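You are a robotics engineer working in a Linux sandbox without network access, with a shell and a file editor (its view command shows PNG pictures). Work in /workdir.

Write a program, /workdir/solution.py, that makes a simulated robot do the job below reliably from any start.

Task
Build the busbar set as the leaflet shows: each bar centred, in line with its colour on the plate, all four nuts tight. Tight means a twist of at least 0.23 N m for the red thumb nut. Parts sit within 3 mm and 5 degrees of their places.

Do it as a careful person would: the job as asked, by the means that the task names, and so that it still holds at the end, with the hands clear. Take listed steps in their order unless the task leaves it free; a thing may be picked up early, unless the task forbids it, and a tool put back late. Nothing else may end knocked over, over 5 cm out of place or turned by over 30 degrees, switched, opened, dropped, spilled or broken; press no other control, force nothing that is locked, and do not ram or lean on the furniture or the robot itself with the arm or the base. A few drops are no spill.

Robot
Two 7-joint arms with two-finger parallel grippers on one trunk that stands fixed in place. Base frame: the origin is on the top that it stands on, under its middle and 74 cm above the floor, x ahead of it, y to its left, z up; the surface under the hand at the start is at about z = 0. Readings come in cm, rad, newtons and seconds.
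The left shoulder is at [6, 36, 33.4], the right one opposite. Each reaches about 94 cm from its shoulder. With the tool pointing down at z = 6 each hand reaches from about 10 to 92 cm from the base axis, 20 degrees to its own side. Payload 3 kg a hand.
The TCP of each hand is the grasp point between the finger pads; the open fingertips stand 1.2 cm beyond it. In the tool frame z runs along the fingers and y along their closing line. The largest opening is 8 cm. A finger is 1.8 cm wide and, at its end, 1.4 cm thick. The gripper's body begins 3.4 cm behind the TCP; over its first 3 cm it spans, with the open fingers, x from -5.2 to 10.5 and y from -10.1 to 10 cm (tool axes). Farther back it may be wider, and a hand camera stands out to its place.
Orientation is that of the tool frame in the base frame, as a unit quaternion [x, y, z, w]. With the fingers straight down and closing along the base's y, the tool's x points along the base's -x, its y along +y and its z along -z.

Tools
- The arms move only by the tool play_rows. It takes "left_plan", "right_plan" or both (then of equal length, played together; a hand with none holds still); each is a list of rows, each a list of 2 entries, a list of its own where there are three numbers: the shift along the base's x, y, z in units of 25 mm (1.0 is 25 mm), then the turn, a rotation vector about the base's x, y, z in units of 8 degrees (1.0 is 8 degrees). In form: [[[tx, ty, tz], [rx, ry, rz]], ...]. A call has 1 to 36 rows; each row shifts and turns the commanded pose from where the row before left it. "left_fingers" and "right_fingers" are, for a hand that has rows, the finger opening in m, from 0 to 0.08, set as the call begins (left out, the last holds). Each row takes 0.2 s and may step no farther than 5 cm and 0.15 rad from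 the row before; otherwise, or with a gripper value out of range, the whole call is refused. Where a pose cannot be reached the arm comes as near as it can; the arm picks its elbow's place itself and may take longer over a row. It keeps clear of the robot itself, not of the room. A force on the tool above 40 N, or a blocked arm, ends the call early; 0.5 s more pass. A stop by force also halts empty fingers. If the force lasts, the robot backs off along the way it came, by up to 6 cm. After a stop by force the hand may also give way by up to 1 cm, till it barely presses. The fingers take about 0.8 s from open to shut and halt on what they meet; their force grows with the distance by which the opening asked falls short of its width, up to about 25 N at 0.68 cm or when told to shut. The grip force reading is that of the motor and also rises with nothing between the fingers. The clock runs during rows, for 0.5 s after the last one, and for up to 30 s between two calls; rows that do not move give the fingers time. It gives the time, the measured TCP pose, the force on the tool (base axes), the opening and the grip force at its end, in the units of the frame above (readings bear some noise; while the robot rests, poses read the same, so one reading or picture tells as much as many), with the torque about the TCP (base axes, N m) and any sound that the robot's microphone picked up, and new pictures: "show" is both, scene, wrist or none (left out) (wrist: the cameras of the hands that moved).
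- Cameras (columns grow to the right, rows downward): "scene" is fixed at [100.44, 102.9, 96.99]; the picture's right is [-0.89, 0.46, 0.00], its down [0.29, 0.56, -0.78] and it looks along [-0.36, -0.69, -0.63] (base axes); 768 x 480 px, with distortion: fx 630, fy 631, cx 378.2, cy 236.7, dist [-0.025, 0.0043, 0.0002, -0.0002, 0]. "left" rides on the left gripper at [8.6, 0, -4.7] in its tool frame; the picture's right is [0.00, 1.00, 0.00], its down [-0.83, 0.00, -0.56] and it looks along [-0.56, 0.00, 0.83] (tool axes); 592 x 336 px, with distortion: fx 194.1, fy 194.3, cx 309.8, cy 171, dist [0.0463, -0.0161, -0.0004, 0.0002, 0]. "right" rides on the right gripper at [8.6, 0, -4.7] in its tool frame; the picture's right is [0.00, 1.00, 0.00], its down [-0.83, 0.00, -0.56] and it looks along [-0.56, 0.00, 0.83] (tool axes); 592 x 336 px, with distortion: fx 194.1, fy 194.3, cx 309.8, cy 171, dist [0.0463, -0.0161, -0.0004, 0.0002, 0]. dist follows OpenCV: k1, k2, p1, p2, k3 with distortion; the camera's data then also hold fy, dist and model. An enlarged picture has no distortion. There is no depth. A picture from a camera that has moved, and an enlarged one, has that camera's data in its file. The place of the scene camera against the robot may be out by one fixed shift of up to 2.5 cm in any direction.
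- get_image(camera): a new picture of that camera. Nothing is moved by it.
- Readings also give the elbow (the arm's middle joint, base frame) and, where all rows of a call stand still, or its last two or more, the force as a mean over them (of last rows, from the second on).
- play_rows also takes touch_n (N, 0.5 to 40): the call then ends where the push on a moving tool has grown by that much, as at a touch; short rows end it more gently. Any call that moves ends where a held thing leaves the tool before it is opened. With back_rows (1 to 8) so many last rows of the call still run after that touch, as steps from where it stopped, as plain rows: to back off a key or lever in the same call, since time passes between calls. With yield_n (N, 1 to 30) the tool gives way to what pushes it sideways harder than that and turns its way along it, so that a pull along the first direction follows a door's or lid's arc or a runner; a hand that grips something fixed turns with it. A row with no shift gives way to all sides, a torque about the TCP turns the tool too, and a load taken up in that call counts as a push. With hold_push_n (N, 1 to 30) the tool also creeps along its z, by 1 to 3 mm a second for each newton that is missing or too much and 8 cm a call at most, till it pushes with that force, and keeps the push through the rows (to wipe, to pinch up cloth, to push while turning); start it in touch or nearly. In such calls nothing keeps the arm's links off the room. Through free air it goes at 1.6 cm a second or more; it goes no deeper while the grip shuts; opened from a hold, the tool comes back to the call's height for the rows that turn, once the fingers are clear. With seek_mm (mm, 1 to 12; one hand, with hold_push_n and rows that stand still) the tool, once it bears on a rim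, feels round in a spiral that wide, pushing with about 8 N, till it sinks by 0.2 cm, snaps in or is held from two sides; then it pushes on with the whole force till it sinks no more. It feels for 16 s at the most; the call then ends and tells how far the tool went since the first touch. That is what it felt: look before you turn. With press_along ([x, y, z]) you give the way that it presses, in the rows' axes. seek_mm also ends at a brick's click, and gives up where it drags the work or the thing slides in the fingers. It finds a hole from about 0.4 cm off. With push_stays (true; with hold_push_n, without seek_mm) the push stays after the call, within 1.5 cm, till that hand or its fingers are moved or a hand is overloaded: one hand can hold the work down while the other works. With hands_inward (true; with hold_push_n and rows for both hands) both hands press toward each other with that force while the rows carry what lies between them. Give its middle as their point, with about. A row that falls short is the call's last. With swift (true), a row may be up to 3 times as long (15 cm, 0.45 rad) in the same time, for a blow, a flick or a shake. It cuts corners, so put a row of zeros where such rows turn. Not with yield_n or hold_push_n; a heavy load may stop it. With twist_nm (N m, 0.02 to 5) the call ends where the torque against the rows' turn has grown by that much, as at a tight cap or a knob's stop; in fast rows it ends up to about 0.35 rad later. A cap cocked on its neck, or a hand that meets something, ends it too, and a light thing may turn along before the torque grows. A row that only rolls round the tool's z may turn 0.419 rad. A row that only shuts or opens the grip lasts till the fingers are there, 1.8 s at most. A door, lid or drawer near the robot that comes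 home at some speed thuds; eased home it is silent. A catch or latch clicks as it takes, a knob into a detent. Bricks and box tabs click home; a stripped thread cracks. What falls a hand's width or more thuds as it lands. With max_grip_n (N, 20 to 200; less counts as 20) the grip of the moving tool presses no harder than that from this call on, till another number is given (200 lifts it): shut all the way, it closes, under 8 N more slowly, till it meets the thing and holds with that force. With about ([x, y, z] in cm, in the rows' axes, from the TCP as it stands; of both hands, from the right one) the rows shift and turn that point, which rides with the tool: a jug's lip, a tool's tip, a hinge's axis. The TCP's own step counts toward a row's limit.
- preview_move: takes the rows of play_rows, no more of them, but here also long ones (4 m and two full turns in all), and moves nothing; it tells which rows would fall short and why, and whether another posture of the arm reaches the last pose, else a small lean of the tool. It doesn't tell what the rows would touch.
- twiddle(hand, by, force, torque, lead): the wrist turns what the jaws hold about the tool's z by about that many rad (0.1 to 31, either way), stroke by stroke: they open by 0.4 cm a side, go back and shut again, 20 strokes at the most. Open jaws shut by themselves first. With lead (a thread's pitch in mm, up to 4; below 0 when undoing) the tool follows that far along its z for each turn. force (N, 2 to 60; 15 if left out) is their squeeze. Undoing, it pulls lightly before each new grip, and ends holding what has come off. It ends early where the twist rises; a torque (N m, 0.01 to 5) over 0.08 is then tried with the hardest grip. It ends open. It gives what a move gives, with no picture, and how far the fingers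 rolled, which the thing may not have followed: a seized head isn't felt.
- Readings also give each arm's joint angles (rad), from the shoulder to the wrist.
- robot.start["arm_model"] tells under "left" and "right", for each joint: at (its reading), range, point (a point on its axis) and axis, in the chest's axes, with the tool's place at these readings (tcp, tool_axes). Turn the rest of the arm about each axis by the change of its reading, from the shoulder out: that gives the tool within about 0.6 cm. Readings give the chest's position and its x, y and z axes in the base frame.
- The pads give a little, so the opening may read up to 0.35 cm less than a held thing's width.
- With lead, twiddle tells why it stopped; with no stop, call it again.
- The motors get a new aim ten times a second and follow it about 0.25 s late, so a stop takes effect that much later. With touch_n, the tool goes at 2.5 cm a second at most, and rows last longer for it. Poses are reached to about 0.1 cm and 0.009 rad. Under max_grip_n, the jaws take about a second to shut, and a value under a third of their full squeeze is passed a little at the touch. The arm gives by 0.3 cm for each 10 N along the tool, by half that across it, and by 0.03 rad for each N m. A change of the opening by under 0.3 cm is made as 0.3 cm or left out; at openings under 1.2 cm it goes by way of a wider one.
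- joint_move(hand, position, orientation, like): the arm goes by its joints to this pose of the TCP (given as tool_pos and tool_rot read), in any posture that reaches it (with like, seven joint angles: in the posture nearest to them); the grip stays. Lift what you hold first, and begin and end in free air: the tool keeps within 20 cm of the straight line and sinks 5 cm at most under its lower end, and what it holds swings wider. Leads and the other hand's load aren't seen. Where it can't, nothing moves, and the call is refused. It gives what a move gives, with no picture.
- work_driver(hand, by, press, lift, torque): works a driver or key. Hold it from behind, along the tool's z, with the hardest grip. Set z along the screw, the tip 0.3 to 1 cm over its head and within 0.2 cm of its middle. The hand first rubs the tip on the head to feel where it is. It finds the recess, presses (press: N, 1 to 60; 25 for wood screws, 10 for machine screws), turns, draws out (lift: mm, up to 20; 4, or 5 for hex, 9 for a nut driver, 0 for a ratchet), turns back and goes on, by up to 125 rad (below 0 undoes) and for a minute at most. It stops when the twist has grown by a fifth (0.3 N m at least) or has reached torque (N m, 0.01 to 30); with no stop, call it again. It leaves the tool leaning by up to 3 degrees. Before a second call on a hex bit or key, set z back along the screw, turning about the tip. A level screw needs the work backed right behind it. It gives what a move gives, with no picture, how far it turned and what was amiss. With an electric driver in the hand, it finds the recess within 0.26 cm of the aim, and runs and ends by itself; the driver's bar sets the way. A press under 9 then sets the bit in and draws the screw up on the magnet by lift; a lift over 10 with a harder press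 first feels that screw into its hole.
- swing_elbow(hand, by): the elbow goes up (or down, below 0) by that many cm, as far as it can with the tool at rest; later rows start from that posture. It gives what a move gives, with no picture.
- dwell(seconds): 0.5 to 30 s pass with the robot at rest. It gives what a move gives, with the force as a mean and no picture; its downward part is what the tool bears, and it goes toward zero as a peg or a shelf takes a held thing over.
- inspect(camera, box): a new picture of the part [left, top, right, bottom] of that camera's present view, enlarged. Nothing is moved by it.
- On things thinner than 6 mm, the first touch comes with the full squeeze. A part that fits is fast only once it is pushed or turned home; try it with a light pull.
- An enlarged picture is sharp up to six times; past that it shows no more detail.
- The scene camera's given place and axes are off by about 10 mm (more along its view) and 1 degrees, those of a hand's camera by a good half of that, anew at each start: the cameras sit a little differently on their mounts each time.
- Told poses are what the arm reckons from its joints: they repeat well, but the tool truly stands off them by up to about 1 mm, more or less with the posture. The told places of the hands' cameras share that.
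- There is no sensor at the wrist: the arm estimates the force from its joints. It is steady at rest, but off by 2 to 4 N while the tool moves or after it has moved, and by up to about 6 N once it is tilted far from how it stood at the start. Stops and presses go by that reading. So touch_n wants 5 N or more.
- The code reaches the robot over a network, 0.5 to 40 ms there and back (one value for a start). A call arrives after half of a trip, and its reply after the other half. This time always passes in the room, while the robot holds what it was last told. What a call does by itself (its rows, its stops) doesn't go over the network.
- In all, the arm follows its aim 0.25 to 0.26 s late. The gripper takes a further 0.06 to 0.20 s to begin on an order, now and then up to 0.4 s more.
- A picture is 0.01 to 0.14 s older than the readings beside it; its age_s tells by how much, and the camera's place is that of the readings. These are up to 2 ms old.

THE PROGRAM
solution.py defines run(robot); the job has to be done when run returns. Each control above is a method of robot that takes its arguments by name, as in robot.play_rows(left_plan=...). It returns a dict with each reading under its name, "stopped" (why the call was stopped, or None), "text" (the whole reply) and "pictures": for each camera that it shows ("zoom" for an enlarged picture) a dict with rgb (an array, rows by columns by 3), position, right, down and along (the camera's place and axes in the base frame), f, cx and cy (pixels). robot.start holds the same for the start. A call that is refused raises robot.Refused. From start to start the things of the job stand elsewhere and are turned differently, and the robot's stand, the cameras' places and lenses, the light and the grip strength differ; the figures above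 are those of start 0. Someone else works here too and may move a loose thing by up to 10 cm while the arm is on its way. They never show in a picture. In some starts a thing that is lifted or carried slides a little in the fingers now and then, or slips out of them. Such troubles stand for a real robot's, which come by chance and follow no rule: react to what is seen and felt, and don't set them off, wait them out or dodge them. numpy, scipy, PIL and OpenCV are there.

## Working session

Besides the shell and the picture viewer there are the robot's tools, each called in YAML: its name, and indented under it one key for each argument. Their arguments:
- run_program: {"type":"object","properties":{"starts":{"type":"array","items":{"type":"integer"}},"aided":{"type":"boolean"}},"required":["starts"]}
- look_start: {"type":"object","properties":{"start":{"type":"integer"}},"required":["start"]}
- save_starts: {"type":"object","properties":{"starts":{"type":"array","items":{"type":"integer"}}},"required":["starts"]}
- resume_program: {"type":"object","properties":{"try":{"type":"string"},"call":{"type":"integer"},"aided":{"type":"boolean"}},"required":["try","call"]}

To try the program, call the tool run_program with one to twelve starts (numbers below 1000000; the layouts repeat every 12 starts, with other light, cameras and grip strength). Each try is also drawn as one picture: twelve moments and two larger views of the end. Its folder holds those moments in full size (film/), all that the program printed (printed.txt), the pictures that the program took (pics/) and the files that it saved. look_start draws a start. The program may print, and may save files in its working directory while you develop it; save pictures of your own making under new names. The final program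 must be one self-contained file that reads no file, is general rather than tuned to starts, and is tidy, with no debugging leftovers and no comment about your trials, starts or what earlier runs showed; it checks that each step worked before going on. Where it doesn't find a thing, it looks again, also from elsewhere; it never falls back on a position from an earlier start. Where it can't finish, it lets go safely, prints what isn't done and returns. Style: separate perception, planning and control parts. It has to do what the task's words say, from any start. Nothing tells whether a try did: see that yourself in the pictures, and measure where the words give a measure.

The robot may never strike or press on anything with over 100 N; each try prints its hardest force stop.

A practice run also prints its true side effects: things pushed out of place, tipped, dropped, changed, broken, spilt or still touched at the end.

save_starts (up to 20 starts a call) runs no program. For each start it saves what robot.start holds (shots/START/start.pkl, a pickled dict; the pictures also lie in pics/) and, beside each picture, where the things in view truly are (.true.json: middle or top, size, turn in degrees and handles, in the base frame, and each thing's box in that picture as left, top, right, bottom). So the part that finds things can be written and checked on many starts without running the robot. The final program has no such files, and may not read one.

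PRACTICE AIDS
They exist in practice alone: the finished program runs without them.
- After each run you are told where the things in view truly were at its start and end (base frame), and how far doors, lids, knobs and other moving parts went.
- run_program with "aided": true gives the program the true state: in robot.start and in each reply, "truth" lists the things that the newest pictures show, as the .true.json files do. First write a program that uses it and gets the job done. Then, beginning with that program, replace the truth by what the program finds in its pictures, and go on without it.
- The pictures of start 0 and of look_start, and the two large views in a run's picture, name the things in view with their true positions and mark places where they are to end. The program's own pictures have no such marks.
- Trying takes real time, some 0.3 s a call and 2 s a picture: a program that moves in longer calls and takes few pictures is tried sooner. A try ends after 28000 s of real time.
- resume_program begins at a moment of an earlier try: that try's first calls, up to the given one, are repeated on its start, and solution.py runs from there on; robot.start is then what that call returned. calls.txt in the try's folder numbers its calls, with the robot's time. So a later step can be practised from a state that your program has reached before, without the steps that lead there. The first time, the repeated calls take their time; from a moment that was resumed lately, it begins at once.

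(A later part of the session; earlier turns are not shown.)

View /workdir/tmp/scenes0.png

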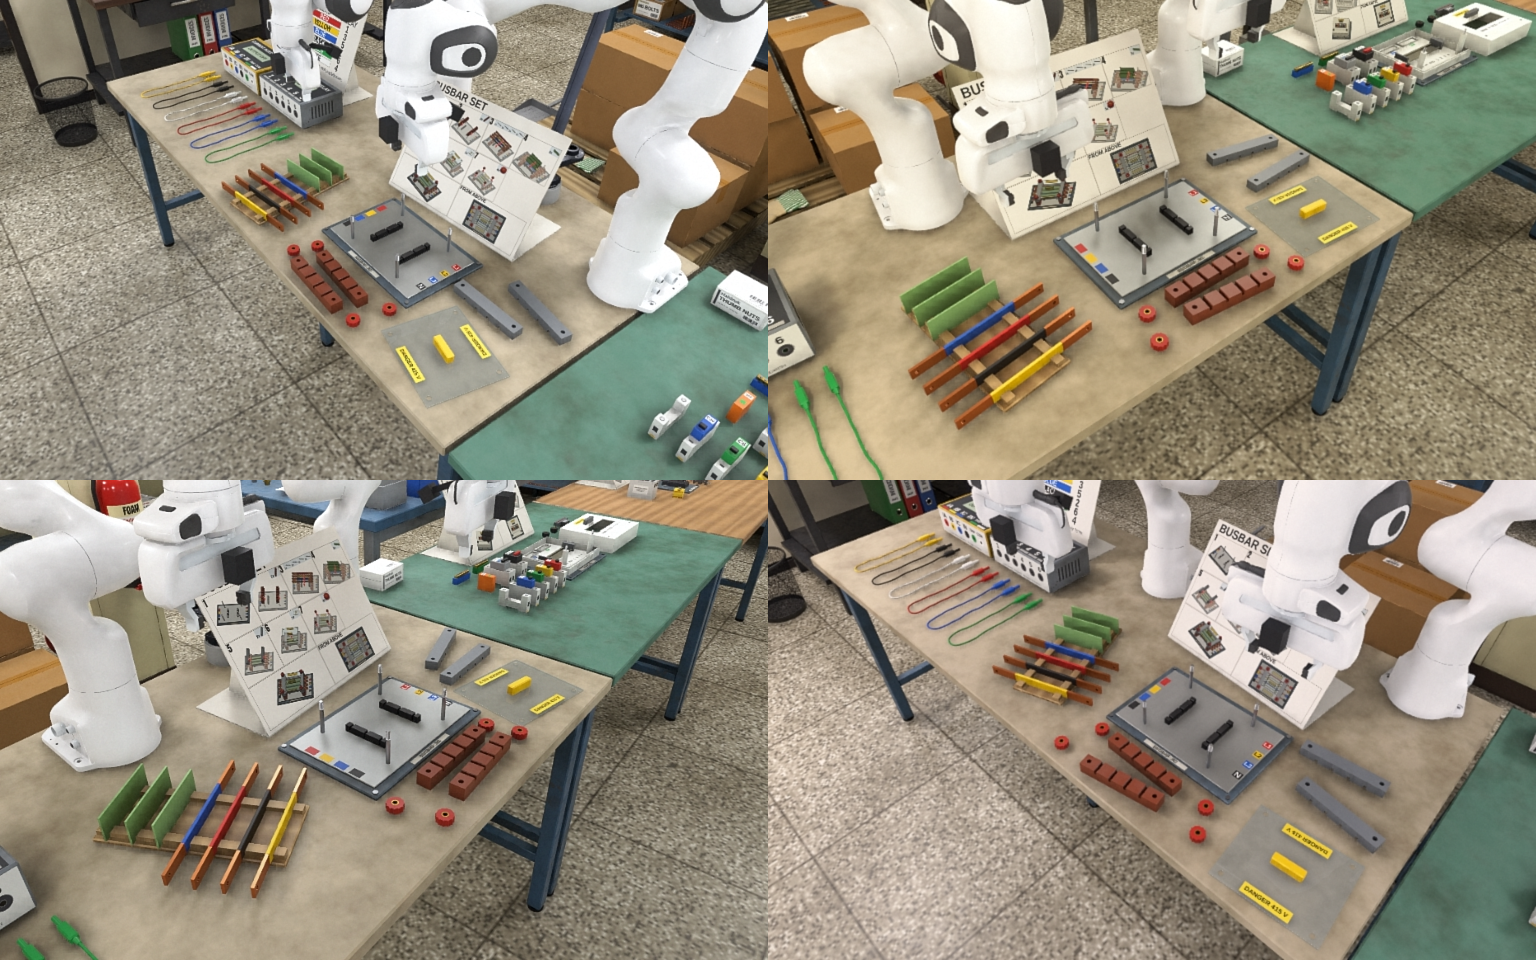

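View /workdir/tmp/scenes1.png

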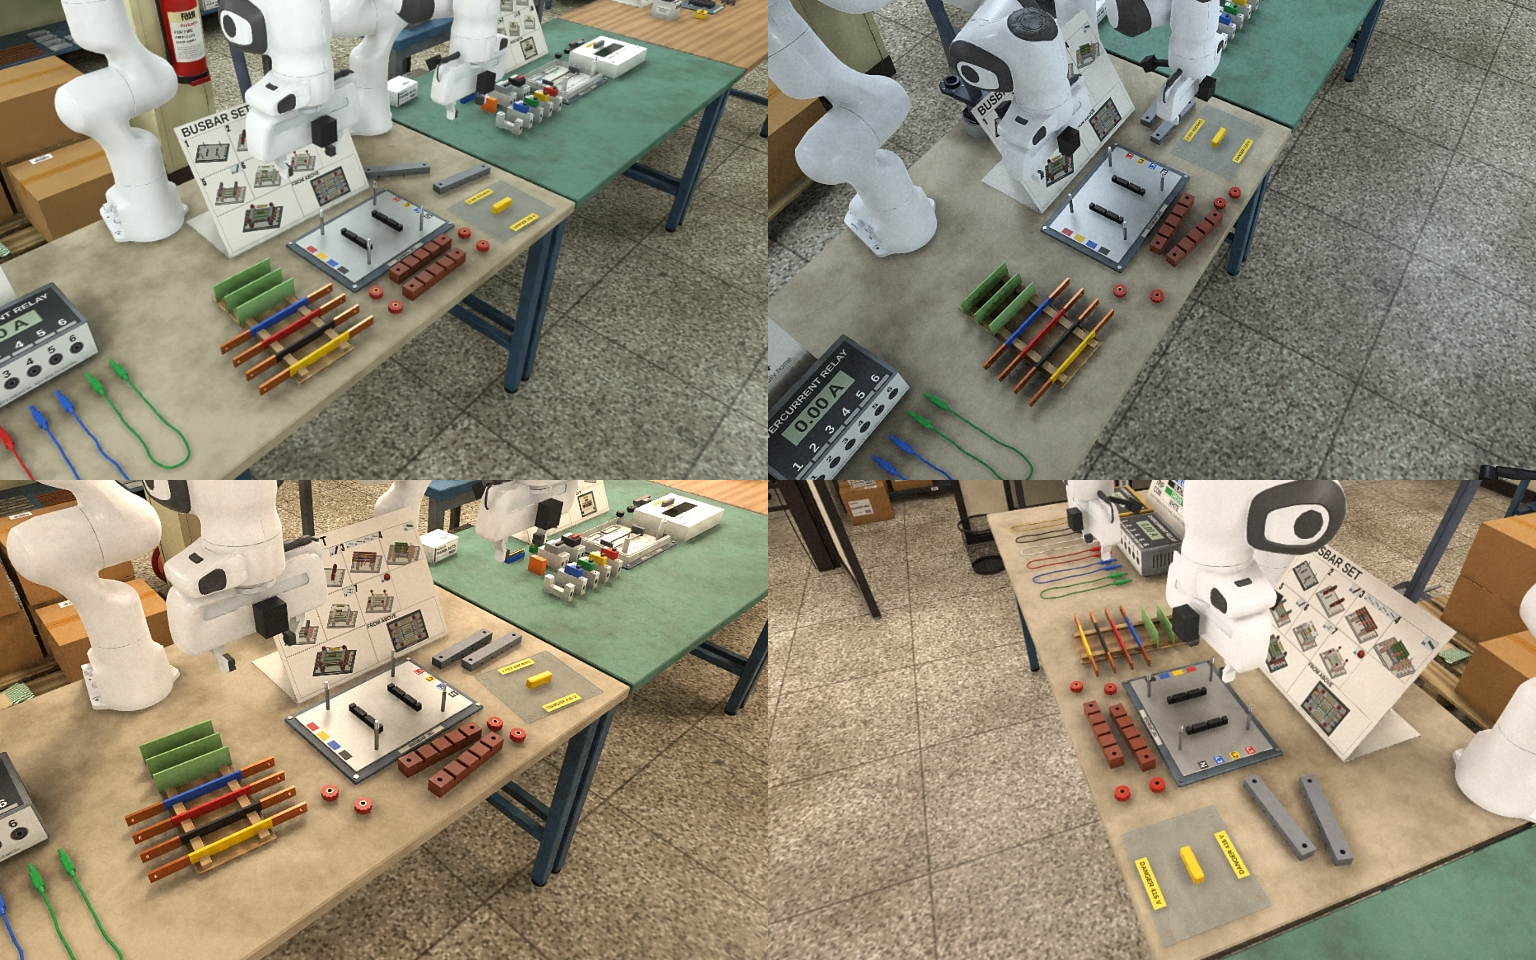

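View /workdir/tmp/scenes2.png

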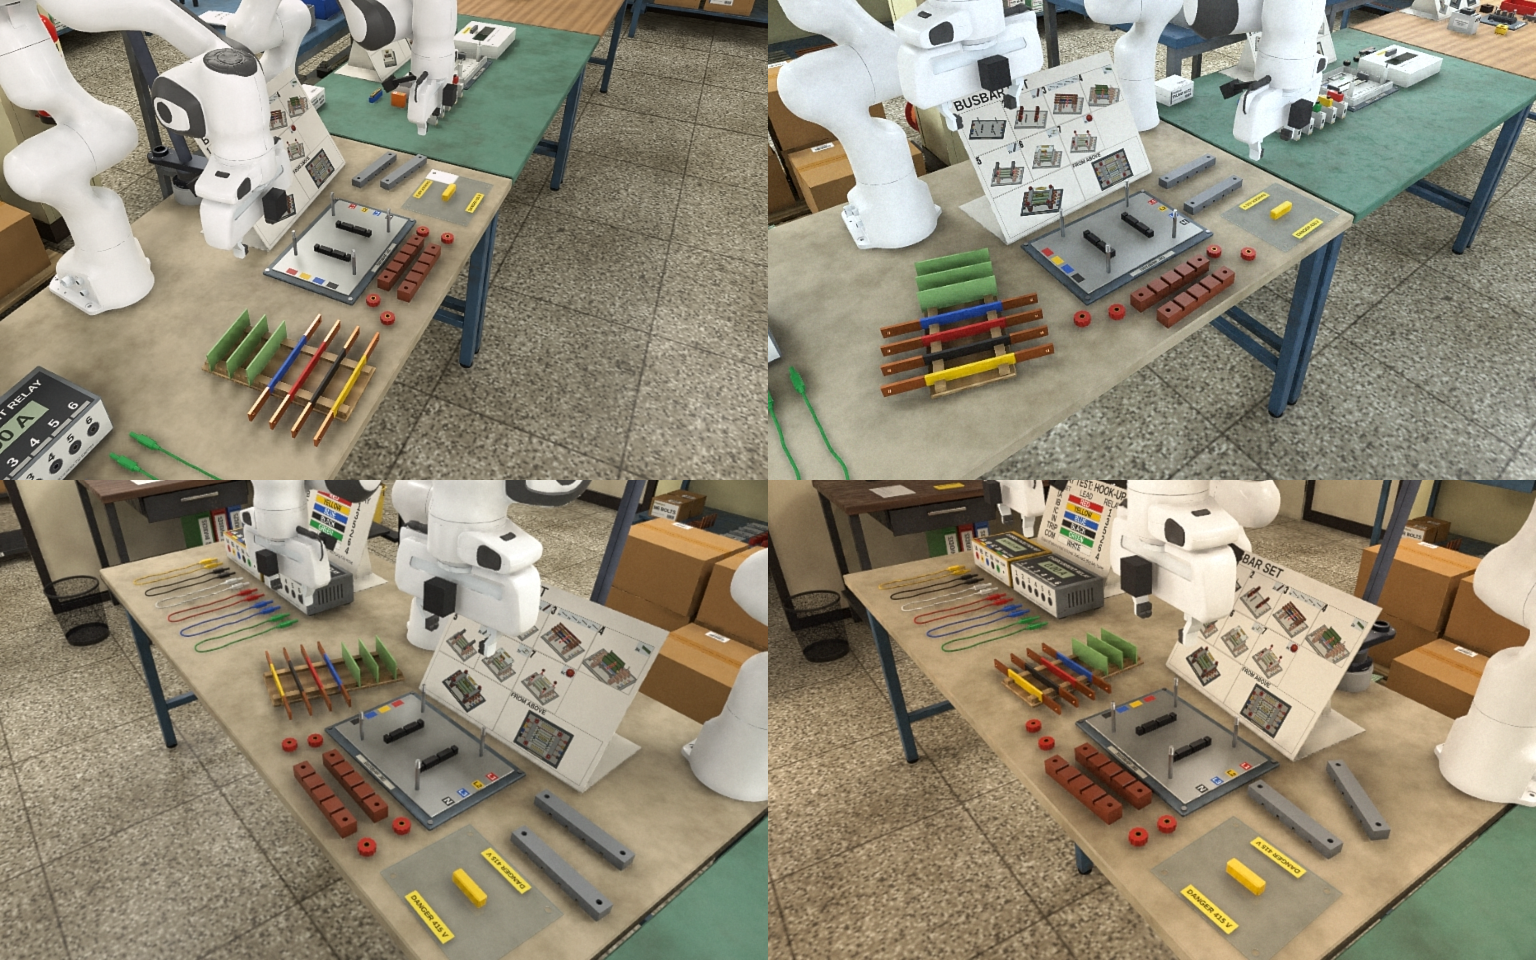

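```bash
cd /workdir; cat > solution.py <<'EOF'
import numpy as np, pickle
from scipy.spatial.transform import Rotation as R

def proj(p, X):
    d = np.asarray(X,float)-p['position']
    return np.array([p['cx']+p['f']*(d@p['right'])/(d@p['along']), p['cy']+p['f']*(d@p['down'])/(d@p['along'])])

def run(robot):
    s = robot.start
    print(s.get('truth'))
    def plan(h, tgt, n):
        d = (np.array(tgt)-np.array(s[h+'_tool_pos']))/n/2.5
        return [[list(map(float,d)),[0,0,0]]]*n
    r = robot.play_rows(left_plan=plan('left',[45,50,35],12), right_plan=plan('right',[45,-50,35],12), show='both')
    print(r['text'])
    for box in [[950-768,30,1190-768,245],[180,30,320,130],[280,30,420,130],[190,100,330,190],[290,80,430,180],[210,150,350,245],[300,120,430,210],[270,160,510,320],[120,240,340,440],[370,230,550,360],[420,120,640,260]]:
        r = robot.inspect(camera='scene', box=box)
        print(r['text'])
        print({k:(v if k!='rgb' else v.shape) for k,v in r['pictures']['zoom'].items()})
EOF
```

```text
(no output)
```

run_program:
  starts: [1]
  aided: true

```text
start 1: the program ran to its end; ended at 3 s after 12 calls; force stops 0; side effects: none; picture: runs/003_start1/film.png
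truly, at the start (base frame, cm): brown support middle [65.3, -9.1, 1.3], turned 169.0 degrees; grey clamp middle [47.0, 26.7, 1.0], turned 179.0 degrees; brown support middle [59.5, -8.6, 1.3], turned 176.0 degrees; grey clamp middle [36.4, 27.0, 1.0], turned 165.0 degrees; red busbar middle [47.3, -44.9, 1.8], turned 94.0 degrees; yellow busbar middle [55.6, -44.3, 1.8], turned 94.0 degrees; blue busbar middle [43.1, -45.2, 1.8], turned 94.0 degrees; black busbar middle [51.4, -44.6, 1.8], turned 94.0 degrees; phase barrier middle [38.9, -45.5, 3.1], turned 94.0 degrees; phase barrier middle [34.7, -45.8, 3.1], turned 94.0 degrees; phase barrier middle [30.5, -46.1, 3.1], turned 94.0 degrees; clear shroud middle [60.5, 20.7, 1.2], turned 81.0 degrees; red thumb nut middle [64.5, -25.0, 0.8], turned 97.0 degrees; red thumb nut middle [58.7, -22.4, 0.8], turned 86.0 degrees; red thumb nut middle [67.8, 6.1, 0.8], turned 81.0 degrees; red thumb nut middle [61.6, 3.8, 0.8], turned 82.0 degrees
truly, at the end (base frame, cm): brown support middle [65.3, -9.1, 1.3], turned 169.0 degrees; grey clamp middle [47.0, 26.7, 1.0], turned 179.0 degrees; brown support middle [59.5, -8.6, 1.3], turned 176.0 degrees; grey clamp middle [36.4, 27.0, 1.0], turned 165.0 degrees; red busbar middle [47.3, -44.9, 1.8], turned 94.0 degrees; yellow busbar middle [55.6, -44.3, 1.8], turned 94.0 degrees; blue busbar middle [43.1, -45.2, 1.8], turned 94.0 degrees; black busbar middle [51.4, -44.6, 1.8], turned 94.0 degrees; phase barrier middle [38.9, -45.5, 3.1], turned 94.0 degrees; phase barrier middle [34.7, -45.8, 3.1], turned 94.0 degrees; phase barrier middle [30.5, -46.1, 3.1], turned 94.0 degrees; clear shroud middle [60.5, 20.7, 1.2], turned 81.0 degrees; red thumb nut middle [64.5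, -25.0, 0.8], turned 97.0 degrees; red thumb nut middle [58.7, -22.4, 0.8], turned 86.0 degrees; red thumb nut middle [67.8, 6.1, 0.8], turned 81.0 degrees; red thumb nut middle [61.6, 3.8, 0.8], turned 82.0 degrees
92,  0.5021, -0.6511]), 'f': 3010.1, 'cx': 519.0, 'cy': 989.5, 'age_s': 0.038, 'rgb': (480, 768, 3)}
5.32 times; it has an f, cx and cy of its own
{'position': array([111.4 , -70.32,  80.3 ]), 'right': array([0.6616, 0.7499, 0.    ]), 'down': array([ 0.4882, -0.4307, -0.759 ]), 'along': array([-0.5692,  0.5021, -0.6511]), 'f': 3348.6, 'cx': 1013.7, 'cy': 727.8, 'age_s': 0.024, 'rgb': (480, 768, 3)}
4.79 times; it has an f, cx and cy of its own
{'position': array([111.4 , -70.32,  80.3 ]), 'right': array([0.6616, 0.7499, 0.    ]), 'down': array([ 0.4882, -0.4307, -0.759 ]), 'along': array([-0.5692,  0.5021, -0.6511]), 'f': 3020.0, 'cx': 471.3, 'cy': 751.3, 'age_s': 0.044, 'rgb': (480, 768, 3)}
5.05 times; it has an f, cx and cy of its own
{'position': array([111.4 , -70.32,  80.3 ]), 'right': array([0.6616, 0.7499, 0.    ]), 'down': array([ 0.4882, -0.4307, -0.759 ]), 'along': array([-0.5692,  0.5021, -0.6511]), 'f': 3182.7, 'cx': 881.0, 'cy': 438.2, 'age_s': 0.021, 'rgb': (480, 768, 3)}
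5.33 times; it has an f, cx and cy of its own
{'position': array([111.4 , -70.32,  80.3 ]), 'right': array([0.6616, 0.7499, 0.    ]), 'down': array([ 0.4882, -0.4307, -0.759 ]), 'along': array([-0.5692,  0.5021, -0.6511]), 'f': 3360.8, 'cx': 454.4, 'cy': 622.1, 'age_s': 0.031, 'rgb': (480, 768, 3)}
3.00 times; it has an f, cx and cy of its own
{'position': array([111.4 , -70.32,  80.3 ]), 'right': array([0.6616, 0.7499, 0.    ]), 'down': array([ 0.4882, -0.4307, -0.759 ]), 'along': array([-0.5692,  0.5021, -0.6511]), 'f': 1890.2, 'cx': 348.4, 'cy': 230.0, 'age_s': 0.051, 'rgb': (480, 768, 3)}
2.39 times; it has an f, cx and cy of its own
{'position': array([111.4 , -70.32,  80.3 ]), 'right': array([0.6616, 0.7499, 0.    ]), 'down': array([ 0.4882, -0.4307, -0.759 ]), 'along': array([-0.5692,  0.5021, -0.6511]), 'f': 1505.0, 'cx': 739.8, 'cy': -8.0, 'age_s': 0.028, 'rgb': (480, 768, 3)}
3.69 times; it has an f, cx and cy of its own
{'position': array([111.4 , -70.32,  80.3 ]), 'right': array([0.6616, 0.7499, 0.    ]), 'down': array([ 0.4882, -0.4307, -0.759 ]), 'along': array([-0.5692,  0.5021, -0.6511]), 'f': 2324.4, 'cx': 81.2, 'cy': 24.5, 'age_s': 0.024, 'rgb': (480, 768, 3)}
3.42 times; it has an f, cx and cy of its own
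{'position': array([111.4 , -70.32,  80.3 ]), 'right': array([0.6616, 0.7499, 0.    ]), 'down': array([ 0.4882, -0.4307, -0.759 ]), 'along': array([-0.5692,  0.5021, -0.6511]), 'f': 2152.3, 'cx': -137.1, 'cy': 400.1, 'age_s': 0.034, 'rgb': (480, 768, 3)}
```

```bash
cd /workdir; ls runs/003_start1 runs/003_start1/pics; head -c 5000 runs/003_start1/printed.txt; cat runs/003_start1/calls.txt
```

```text
runs/003_start1:
calls.txt
film
film.png
pics
printed.txt
solution.py

runs/003_start1/pics:
000_left.json
000_left.png
000_right.json
000_right.png
000_scene.json
000_scene.png
001_left.json
001_left.png
001_right.json
001_right.png
001_scene.json
001_scene.png
002_zoom.json
002_zoom.png
003_zoom.json
003_zoom.png
004_zoom.json
004_zoom.png
005_zoom.json
005_zoom.png
006_zoom.json
006_zoom.png
007_zoom.json
007_zoom.png
008_zoom.json
008_zoom.png
009_zoom.json
009_zoom.png
010_zoom.json
010_zoom.png
011_zoom.json
011_zoom.png
012_zoom.json
012_zoom.png
[{'name': 'brown support', 'centre': [65.3, -9.1, 1.3], 'size': [2.8, 17.6, 2.6], 'yaw': 169.0, 'tilt': 0, 'foot_top_z': [0.0, 2.6]}, {'name': 'grey clamp', 'centre': [47.0, 26.7, 1.0], 'size': [2.8, 17.6, 2.0], 'yaw': 179.0, 'tilt': 0, 'foot_top_z': [0.0, 2.0]}, {'name': 'brown support', 'centre': [59.5, -8.6, 1.3], 'size': [2.8, 17.6, 2.6], 'yaw': 176.0, 'tilt': 0, 'foot_top_z': [0.0, 2.6]}, {'name': 'grey clamp', 'centre': [36.4, 27.0, 1.0], 'size': [2.8, 17.6, 2.0], 'yaw': 165.0, 'tilt': 0, 'foot_top_z': [0.0, 2.0]}, {'name': 'red busbar', 'centre': [47.3, -44.9, 1.8], 'size': [26.0, 0.5, 2.0], 'yaw': 94.0, 'tilt': 0, 'foot_top_z': [0.8, 2.8]}, {'name': 'yellow busbar', 'centre': [55.6, -44.3, 1.8], 'size': [26.0, 0.5, 2.0], 'yaw': 94.0, 'tilt': 0, 'foot_top_z': [0.8, 2.8]}, {'name': 'blue busbar', 'centre': [43.1, -45.2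, 1.8], 'size': [26.0, 0.5, 2.0], 'yaw': 94.0, 'tilt': 0, 'foot_top_z': [0.8, 2.8]}, {'name': 'black busbar', 'centre': [51.4, -44.6, 1.8], 'size': [26.0, 0.5, 2.0], 'yaw': 94.0, 'tilt': 0, 'foot_top_z': [0.8, 2.8]}, {'name': 'phase barrier', 'centre': [38.9, -45.5, 3.1], 'size': [13.2, 0.3, 4.5], 'yaw': 94.0, 'tilt': 0, 'foot_top_z': [0.8, 5.3]}, {'name': 'phase barrier', 'centre': [34.7, -45.8, 3.1], 'size': [13.2, 0.3, 4.5], 'yaw': 94.0, 'tilt': 0, 'foot_top_z': [0.8, 5.3]}, {'name': 'phase barrier', 'centre': [30.5, -46.1, 3.1], 'size': [13.2, 0.3, 4.5], 'yaw': 94.0, 'tilt': 0, 'foot_top_z': [0.8, 5.3]}, {'name': 'clear shroud', 'centre': [60.5, 20.7, 1.2], 'size': [20.4, 17.6, 2.4], 'yaw': 81.0, 'tilt': 0, 'foot_top_z': [0.0, 2.4]}, {'name': 'red thumb nut', 'centre': [64.5, -25.0, 0.8], 'size': [3.0, 3.0, 1.6], 'yaw': 97.0, 'tilt': 0, 'foot_top_z': [0.0, 1.6]}, {'name': 'red thumb nut', 'centre': [58.7, -22.4, 0.8], 'size': [3.0, 3.0, 1.6], 'yaw': 86.0, 'tilt': 0, 'foot_top_z': [0.0, 1.6]}, {'name': 'red thumb nut', 'centre': [67.8, 6.1, 0.8], 'size': [3.0, 3.0, 1.6], 'yaw': 81.0, 'tilt': 0, 'foot_top_z': [0.0, 1.6]}, {'name': 'red thumb nut', 'centre': [61.6, 3.8, 0.8], 'size': [3.0, 3.0, 1.6], 'yaw': 82.0, 'tilt': 0, 'foot_top_z': [0.0, 1.6]}]
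time: 2.9
left_tool_pos: [44.98, 50.01, 35.01]
left_tool_rot: [0.001, 1.0, -0.001, -0.001]
left_wrist_force: [0.8, -1.6, 0.5]
left_wrist_torque: [0.25, -0.04, 0.0]
left_grip_width: 8.01
left_finger_force: 0.0
left_joint angles: [-0.157, -0.426, -0.171, 2.456, -0.079, 1.11, -0.281]
left_elbow: [0.21, 36.49, 65.52]
right_tool_pos: [45.03, -49.96, 35.02]
right_tool_rot: [-0.002, 1.0, -0.002, -0.001]
right_wrist_force: [1.1, -1.8, -1.8]
right_wrist_torque: [0.27, 0.06, -0.1]
right_grip_width: 8.01
right_finger_force: 0.1
right_joint angles: [-0.15, -0.426, -0.176, 2.456, -0.084, 1.11, -0.276]
right_elbow: [0.2, -36.6, 65.5]
left joints allow a turn about the tool's z of: [4.189, -3.316]
right joints allow a turn about the tool's z of: [3.316, -4.189]
chest position: [0.02, 0.0, 33.41]
chest axes: [[1.0, 0.0, 0.0], [0.0, 1.0, 0.0], [0.0, 0.0, 1.0]]
2.23 times; it has an f, cx and cy of its own
{'position': array([111.4 , -70.32,  80.3 ]), 'right': array([0.6616, 0.7499, 0.    ]), 'down': array([ 0.4882, -0.4307, -0.759 ]), 'along': array([-0.5692,  0.5021, -0.6511]), 'f': 1401.9, 'cx': 554.4, 'cy': 461.5, 'age_s': 0.041, 'rgb': (480, 768, 3)}
4.76 times; it has an f, cx and cy of its own
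{'position': array([111.4 , -70.32,  80.3 ]), 'right': array([0.6616, 0.7499, 0.    ]), 'down': array([ 0.4882, -0.4307, -0.759 ]), 'along': array([-0.5692,  0.5021, -0.6511]), 'f': 3000.2, 'cx': 996.9, 'cy': 987.8, 'age_s': 0.028, 'rgb': (480, 768, 3)}
4.78 times; it has an f, cx and cy of its own
{'position': array([111.4 , -70.32,  80.3 ]), 'right': array([0.6616, 0.7499, 0.    ]), 'down': array([ 0.4882, -0.4307, -0.759 ]), 'along': array([-0.5692,  0.5021, -0.6511]), 'f': 3010.1, 'cx': 519.0, 'cy': 989.5, 'age_s': 0.038, 'rgb': (480, 768, 3)}
5.32 times; it has an f, cx and cy of its own
{'position': array([111.4 , -70.32,  80.3 ]), 'right': array([0.6616, 0.7499, 0.    ]), 'down': array([ 0.4882, -0.4307, -0.759 ]), 'along': array([-0.5692,  0.5021, -0.6511]), 'f': 3348.6, 'cx': 1013.7, 'cy': 727.8, 'age_s': 0.024, 'rgb': (480, 768, 3)}
4.79 times; it has an f, cx and cy of its own
{'position': array([111.4 , -70.32,  80.3 ]), 'right': array([0.6616, 0.7499, 0.    ]), 'down': array([ 0.4882, -0.4307, -0.759 ]), 'along': array([-0.5692,  0.5021, -0.6511]), 'f': 3020.0, 'cx': 471.3, 'cy': 751.3, 'age_s': 0.044, 'rgb': (480, 768, 3)}
5.05 times; it has an f, cx and cy of its own
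{'position': array([111.4 , -70.32,  80.3 ]), 'right': array([0.6616, 0.7499, 0.    ]), 'down': array([ 0.4882, -0.4307, -0.759 ]), 'along': array([-0.5692,  0.5021, -0.6511]), 'f': 3182.7, 'cx': 881.0, 'cy': 438.2, 'age_s': 0.021, 'rgb': (480, 768, 3)}
5.33 times; it has an f, cx and cy of its own
{'position': array([111.4 , -70.32,  80.3 ]), 'right': array([0.6616, 0.7499, 0.    ]), 'down': array([ 0.4882, -0.4307, -0.759 ]), 'along': array([-0.5692,  0.5021, -0.6511]), 'f': 3360.8,1 2.9 s play_rows
2 3.0 s inspect
3 3.0 s inspect
4 3.0 s inspect
5 3.0 s inspect
6 3.0 s inspect
7 3.0 s inspect
8 3.1 s inspect
9 3.1 s inspect
10 3.1 s inspect
11 3.1 s inspect
12 3.1 s inspect
```

View /workdir/runs/003_start1/film.png

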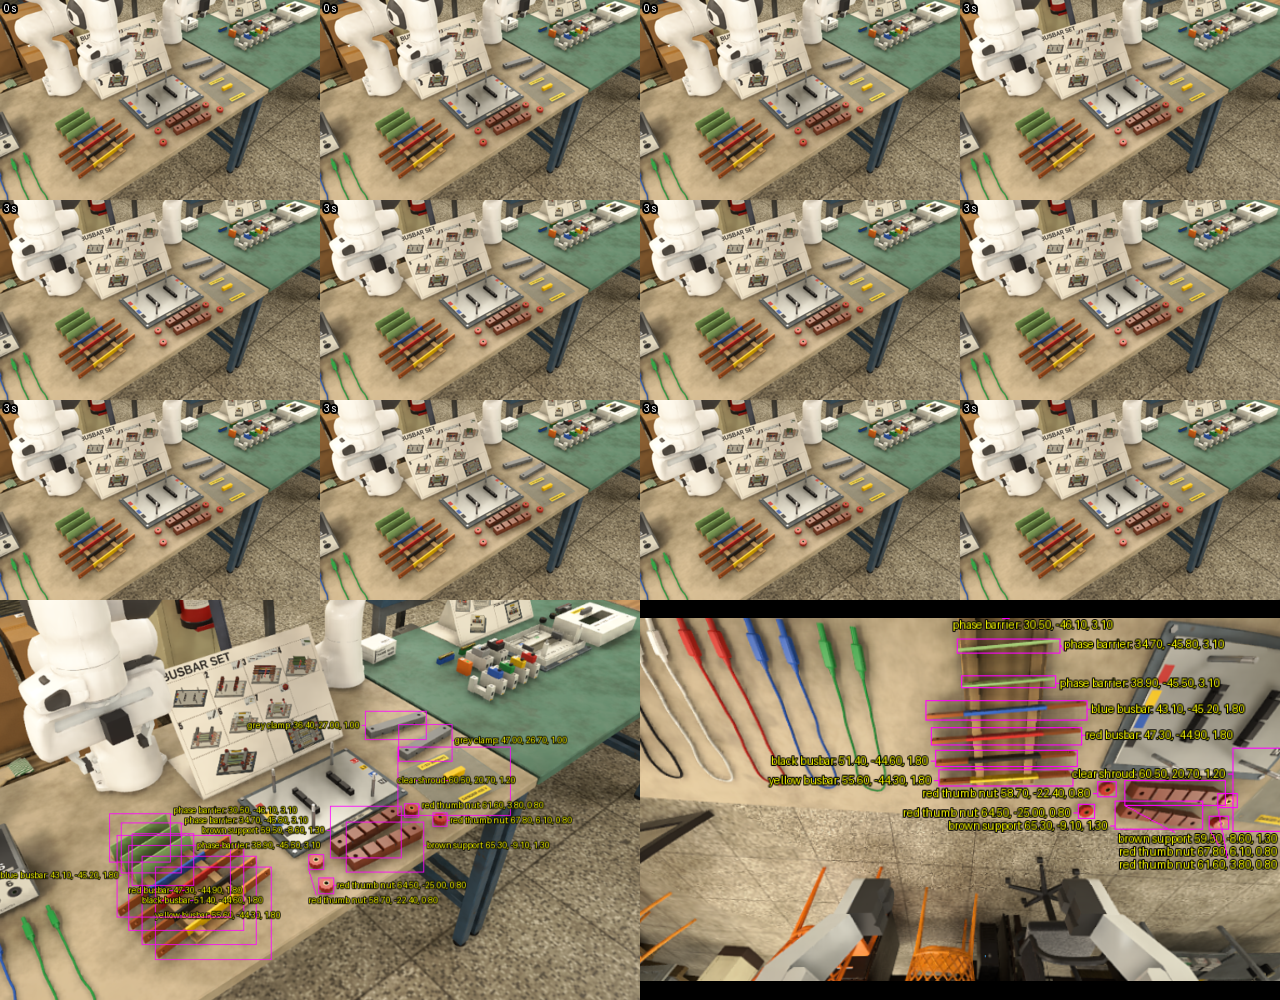

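```bash
cd /workdir; cat > mont.py <<'EOF'
import sys
from PIL import Image
out=sys.argv[1]; cols=int(sys.argv[2]); fs=sys.argv[3:]
ims=[Image.open(f).convert('RGB') for f in fs]
w=max(i.width for i in ims); h=max(i.height for i in ims)
rows=(len(ims)+cols-1)//cols
W=Image.new('RGB',(w*cols,h*rows))
for k,i in enumerate(ims): W.paste(i,((k%cols)*w,(k//cols)*h))
W.save(out)
EOF
P=runs/003_start1/pics; python3 mont.py tmp/a.png 2 $P/003_zoom.png $P/004_zoom.png $P/005_zoom.png $P/006_zoom.png;  python3 mont.py tmp/b.png 2 $P/002_zoom.png $P/007_zoom.png $P/008_zoom.png $P/009_zoom.png
```

```text
(no output)
```

View /workdir/tmp/a.png

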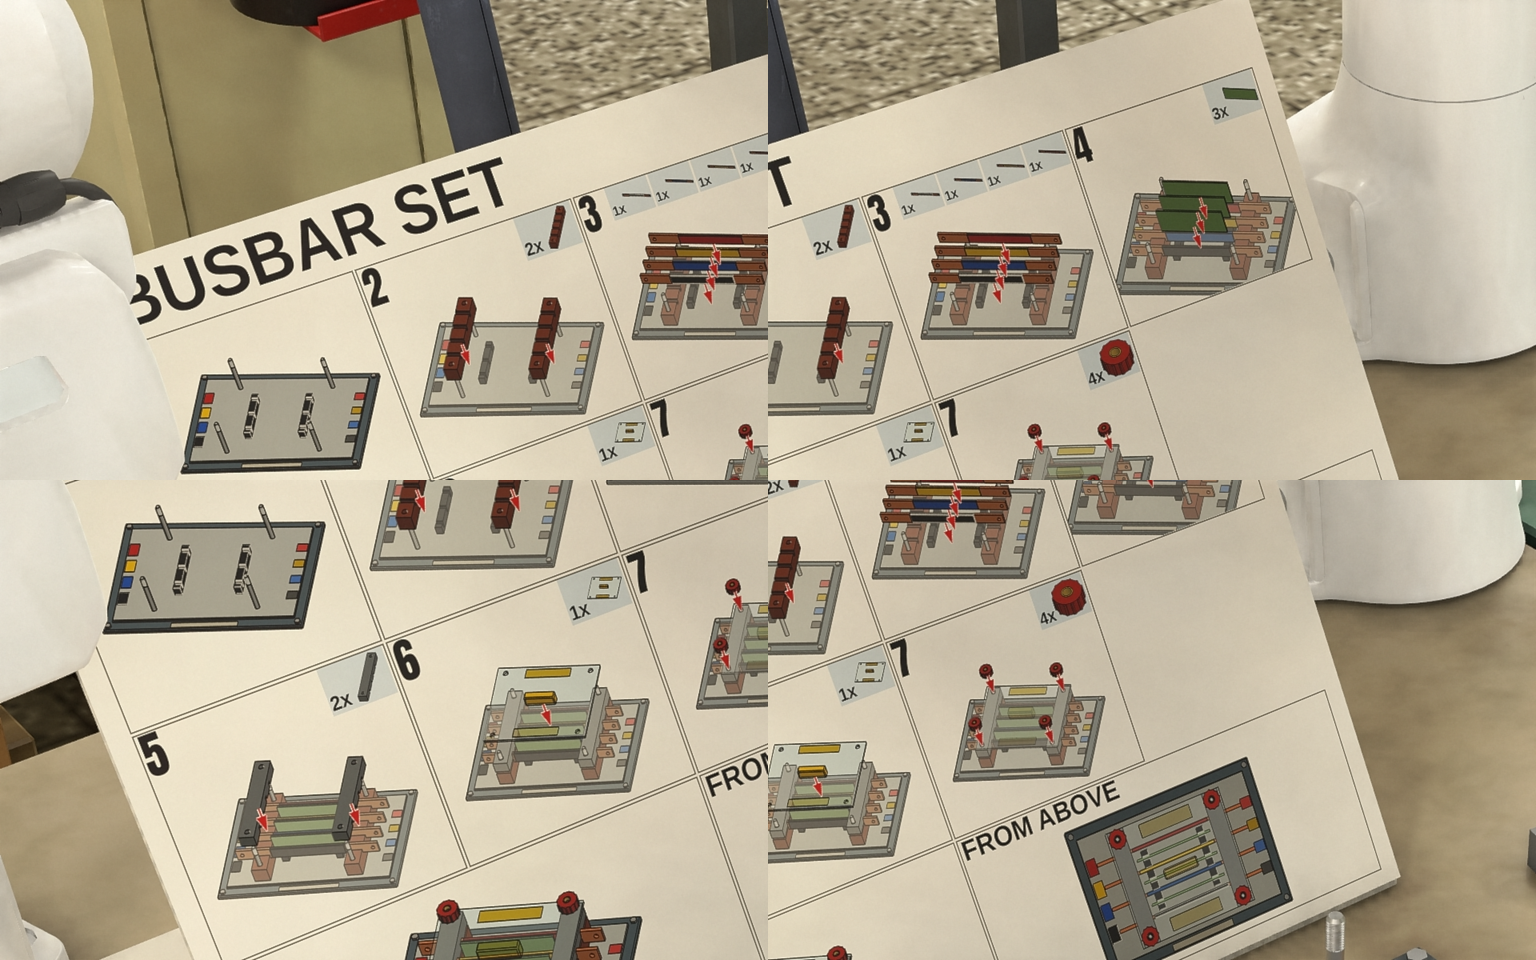

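View /workdir/tmp/b.png

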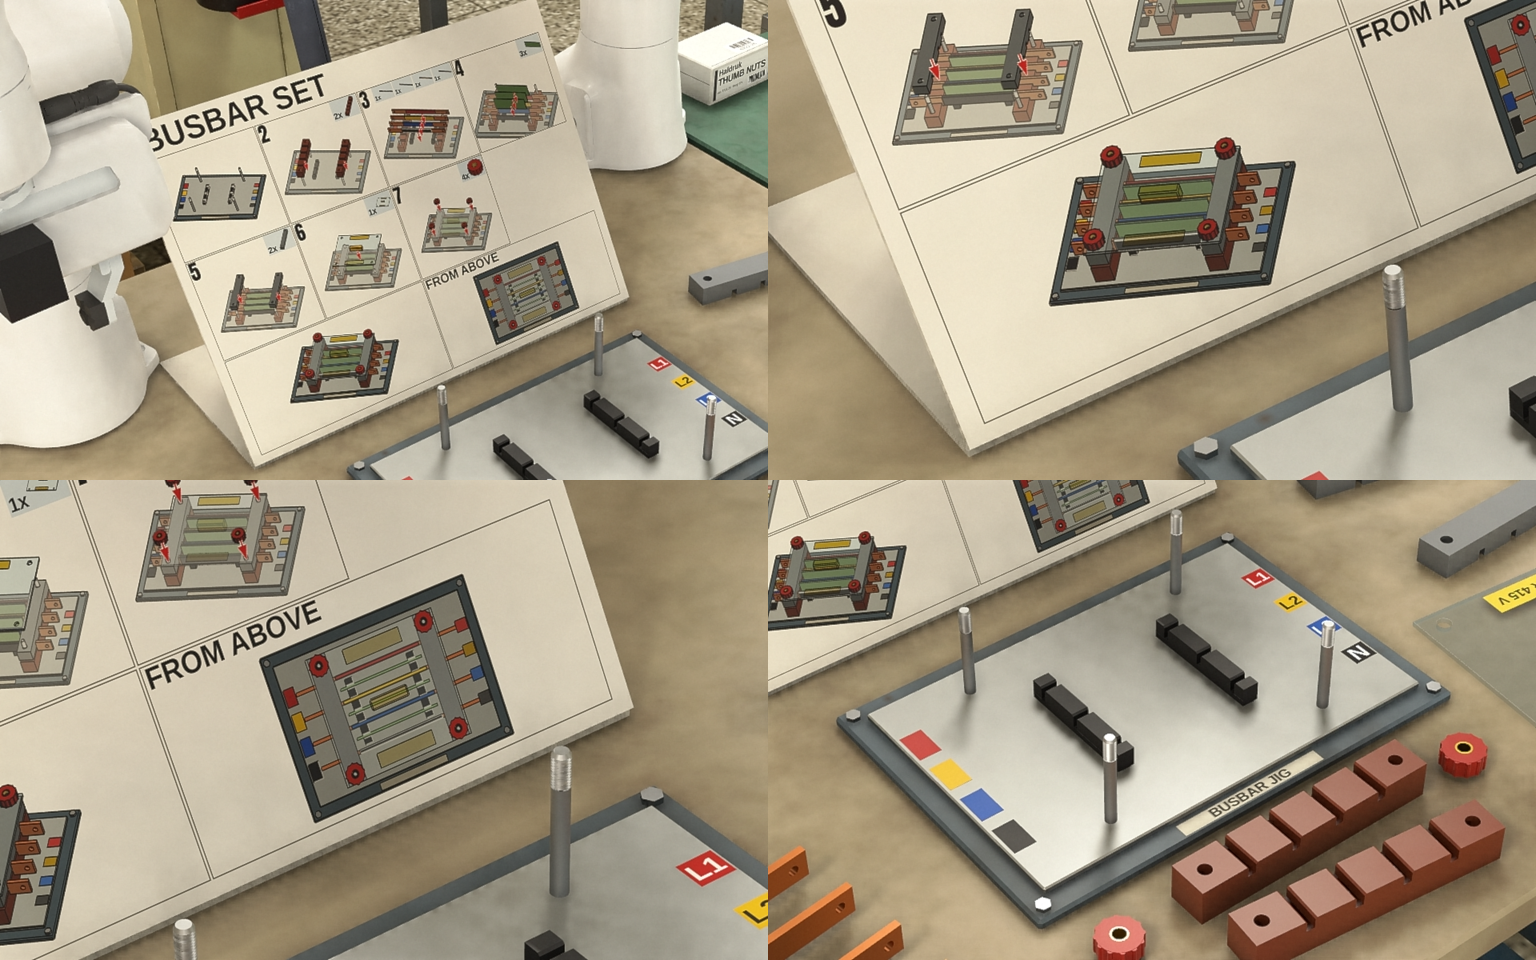

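```bash
cd /workdir; P=runs/003_start1/pics; python3 mont.py tmp/a.png 2 $P/010_zoom.png $P/011_zoom.png $P/012_zoom.png $P/001_left.png
```

```text
(no output)
```

View /workdir/tmp/a.png

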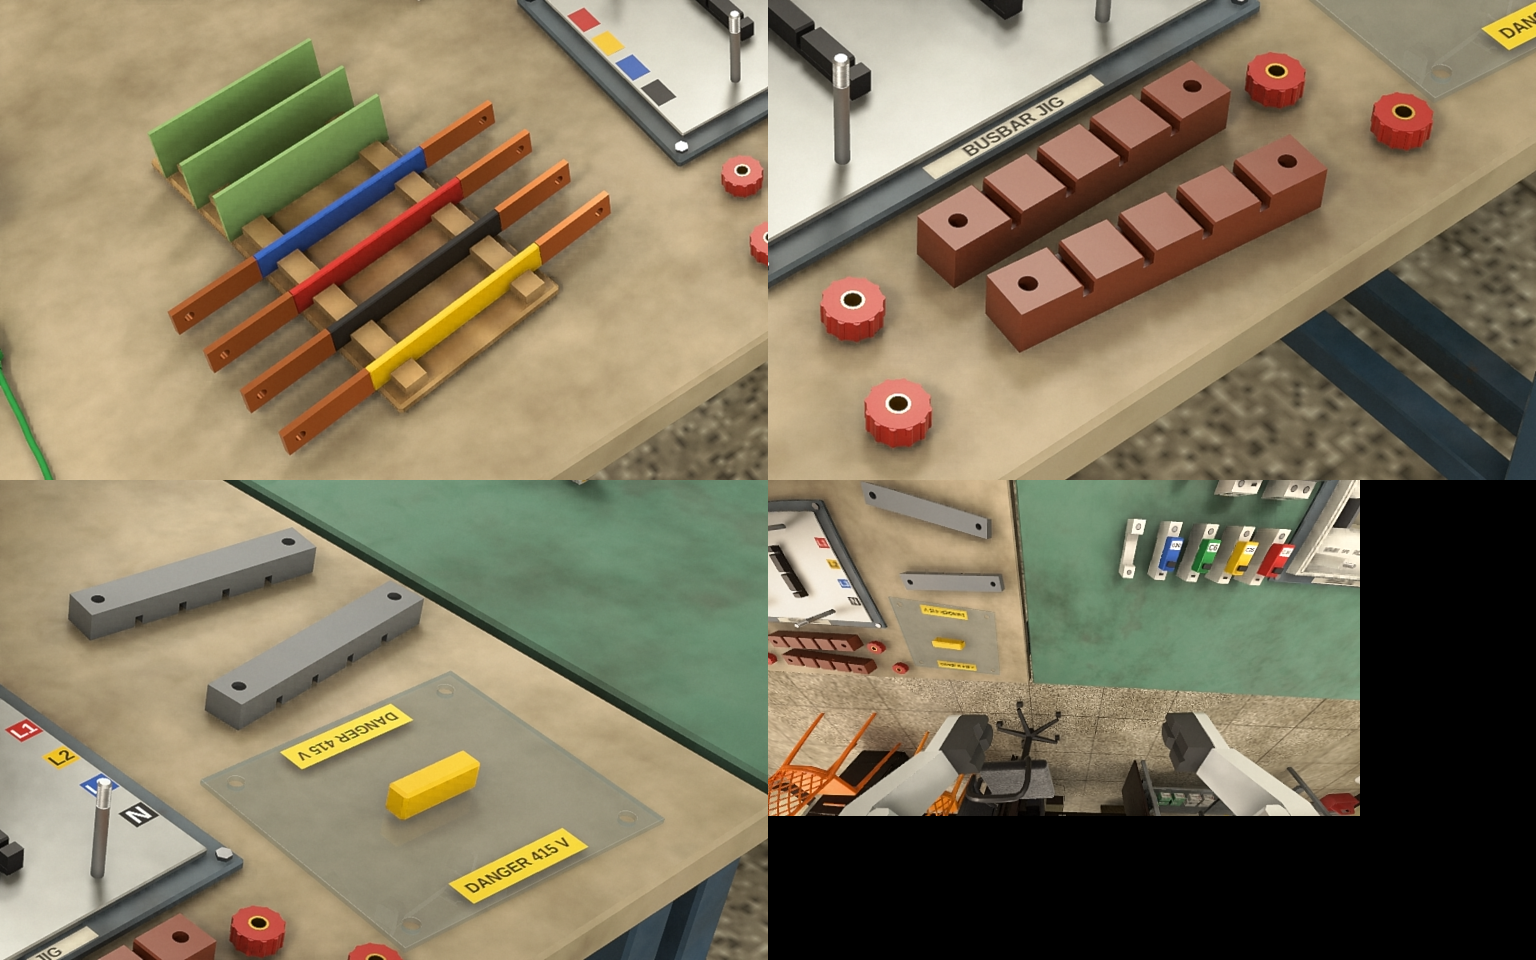

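```bash
cd /workdir; cat > devlib.py <<'EOF'
import numpy as np, pickle, os, time
from scipy.spatial.transform import Rotation as R
DOWN = np.diag([-1.,1.,-1.])
def rot(yaw=0, tilt=0, roll=0):
    return R.from_euler('z',yaw,degrees=True).as_matrix() @ DOWN @ R.from_euler('y',tilt,degrees=True).as_matrix() @ R.from_euler('x',roll,degrees=True).as_matrix()
def proj(p, X):
    d = np.asarray(X,float)-p['position']
    return np.array([p['cx']+p['f']*(d@p['right'])/(d@p['along']), p['cy']+p['f']*(d@p['down'])/(d@p['along'])])
class Dev:
    def __init__(s, robot):
        s.robot=robot; s.r=robot.start; s.log=[]
    def pose(s,h):
        return np.array(s.r[h+'_tool_pos']), R.from_quat(s.r[h+'_tool_rot']).as_matrix()
    def go(s,h,p,Rm,step=3.0,rstep=0.13,**kw):
        p0,R0=s.pose(h)
        d=np.array(p,float)-p0; w=R.from_matrix(Rm@R0.T).as_rotvec()
        n=int(max(1,np.ceil(np.linalg.norm(d)/step),np.ceil(np.linalg.norm(w)/rstep)))
        row=[list(map(float,d/n/2.5)),list(map(float,np.degrees(w)/n/8))]
        while n>0:
            k=min(n,36); n-=k
            s.r=s.robot.play_rows(**{h+'_plan':[row]*k},**kw)
        p1,R1=s.pose(h)
        print('go',h,np.round(p,2),'err',np.round(p1-p,2),np.round(np.degrees(R.from_matrix(R1@Rm.T).as_rotvec()),2),s.r['stopped'],s.r[h+'_wrist_force'],s.r['time'])
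    def zoom(s,h,box,tag=''):
        r=s.robot.inspect(camera=h,box=[int(b) for b in box])
        p=dict(r['pictures']['zoom']); p['hand']=h; p['tag']=tag; p['box']=box
        if h!='scene': p['tp'],p['tR']=s.pose(h); p['q']=s.r[h+'_joint angles']
        s.log.append(p); return p
    def image(s,h,tag=''):
        r=s.robot.get_image(camera=h)
        p=dict(r['pictures'][h]); p['hand']=h; p['tag']=tag
        if h!='scene': p['tp'],p['tR']=s.pose(h); p['q']=s.r[h+'_joint angles']
        s.log.append(p); return p
    def save(s,name='log.pkl'):
        pickle.dump(s.log,open(name,'wb'))
EOF
cat > exp.py <<'EOF'
def run(robot):
    d=Dev(robot)
    print(os.getcwd())
    d.go('left',[45,45,30],rot())
    J=np.array([42,-8,1.])
    h='right'
    d.go(h,[50,-30,30],rot())
    for k,(yaw,tilt,dist) in enumerate([(0,0,24),(0,-25,22),(45,0,22),(90,0,22),(90,-30,22),(135,0,22),(170,0,22),(90,0,22),(0,0,24),(-45,0,22),(-90,0,22)]):
        Rm=rot(yaw,tilt)
        look=Rm@np.array([-0.35,0,0.94])
        cam=J-look*dist
        p=cam-Rm@np.array([8.6,0,-4.7])
        print(k,yaw,tilt,p,cam)
        if cam[0]<32: p[0]+=32-cam[0]
        d.go(h,p,Rm); d.go(h,p,Rm)
        print(d.r['text'])
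        im=d.image(h,f'v{k}')
        c=proj(im,J)
        t=time.time()
        z=d.zoom(h,[max(0,c[0]-180),max(0,c[1]-102),min(592,c[0]+180),min(336,c[1]+102)],f'v{k}')
        print(z['rgb'].shape,z['f'],z['cx'],z['cy'],time.time()-t)
    z=d.zoom(h,[0,0,592,336],'full'); print(z['rgb'].shape,z['f'],z['cx'],z['cy'])
    z=d.zoom(h,[200,100,300,200],'sq'); print(z['rgb'].shape,z['f'],z['cx'],z['cy'])
    z=d.zoom(h,[200,0,300,336],'tall'); print(z['rgb'].shape,z['f'],z['cx'],z['cy'])
    z=d.zoom(h,[0,0,100,56],'corner'); print(z['rgb'].shape,z['f'],z['cx'],z['cy'])
    z=d.zoom(h,[300,150,330,170],'tiny'); print(z['rgb'].shape,z['f'],z['cx'],z['cy'])
    d.save()
EOF
cat devlib.py exp.py > solution.py
```

```text
(no output)
```

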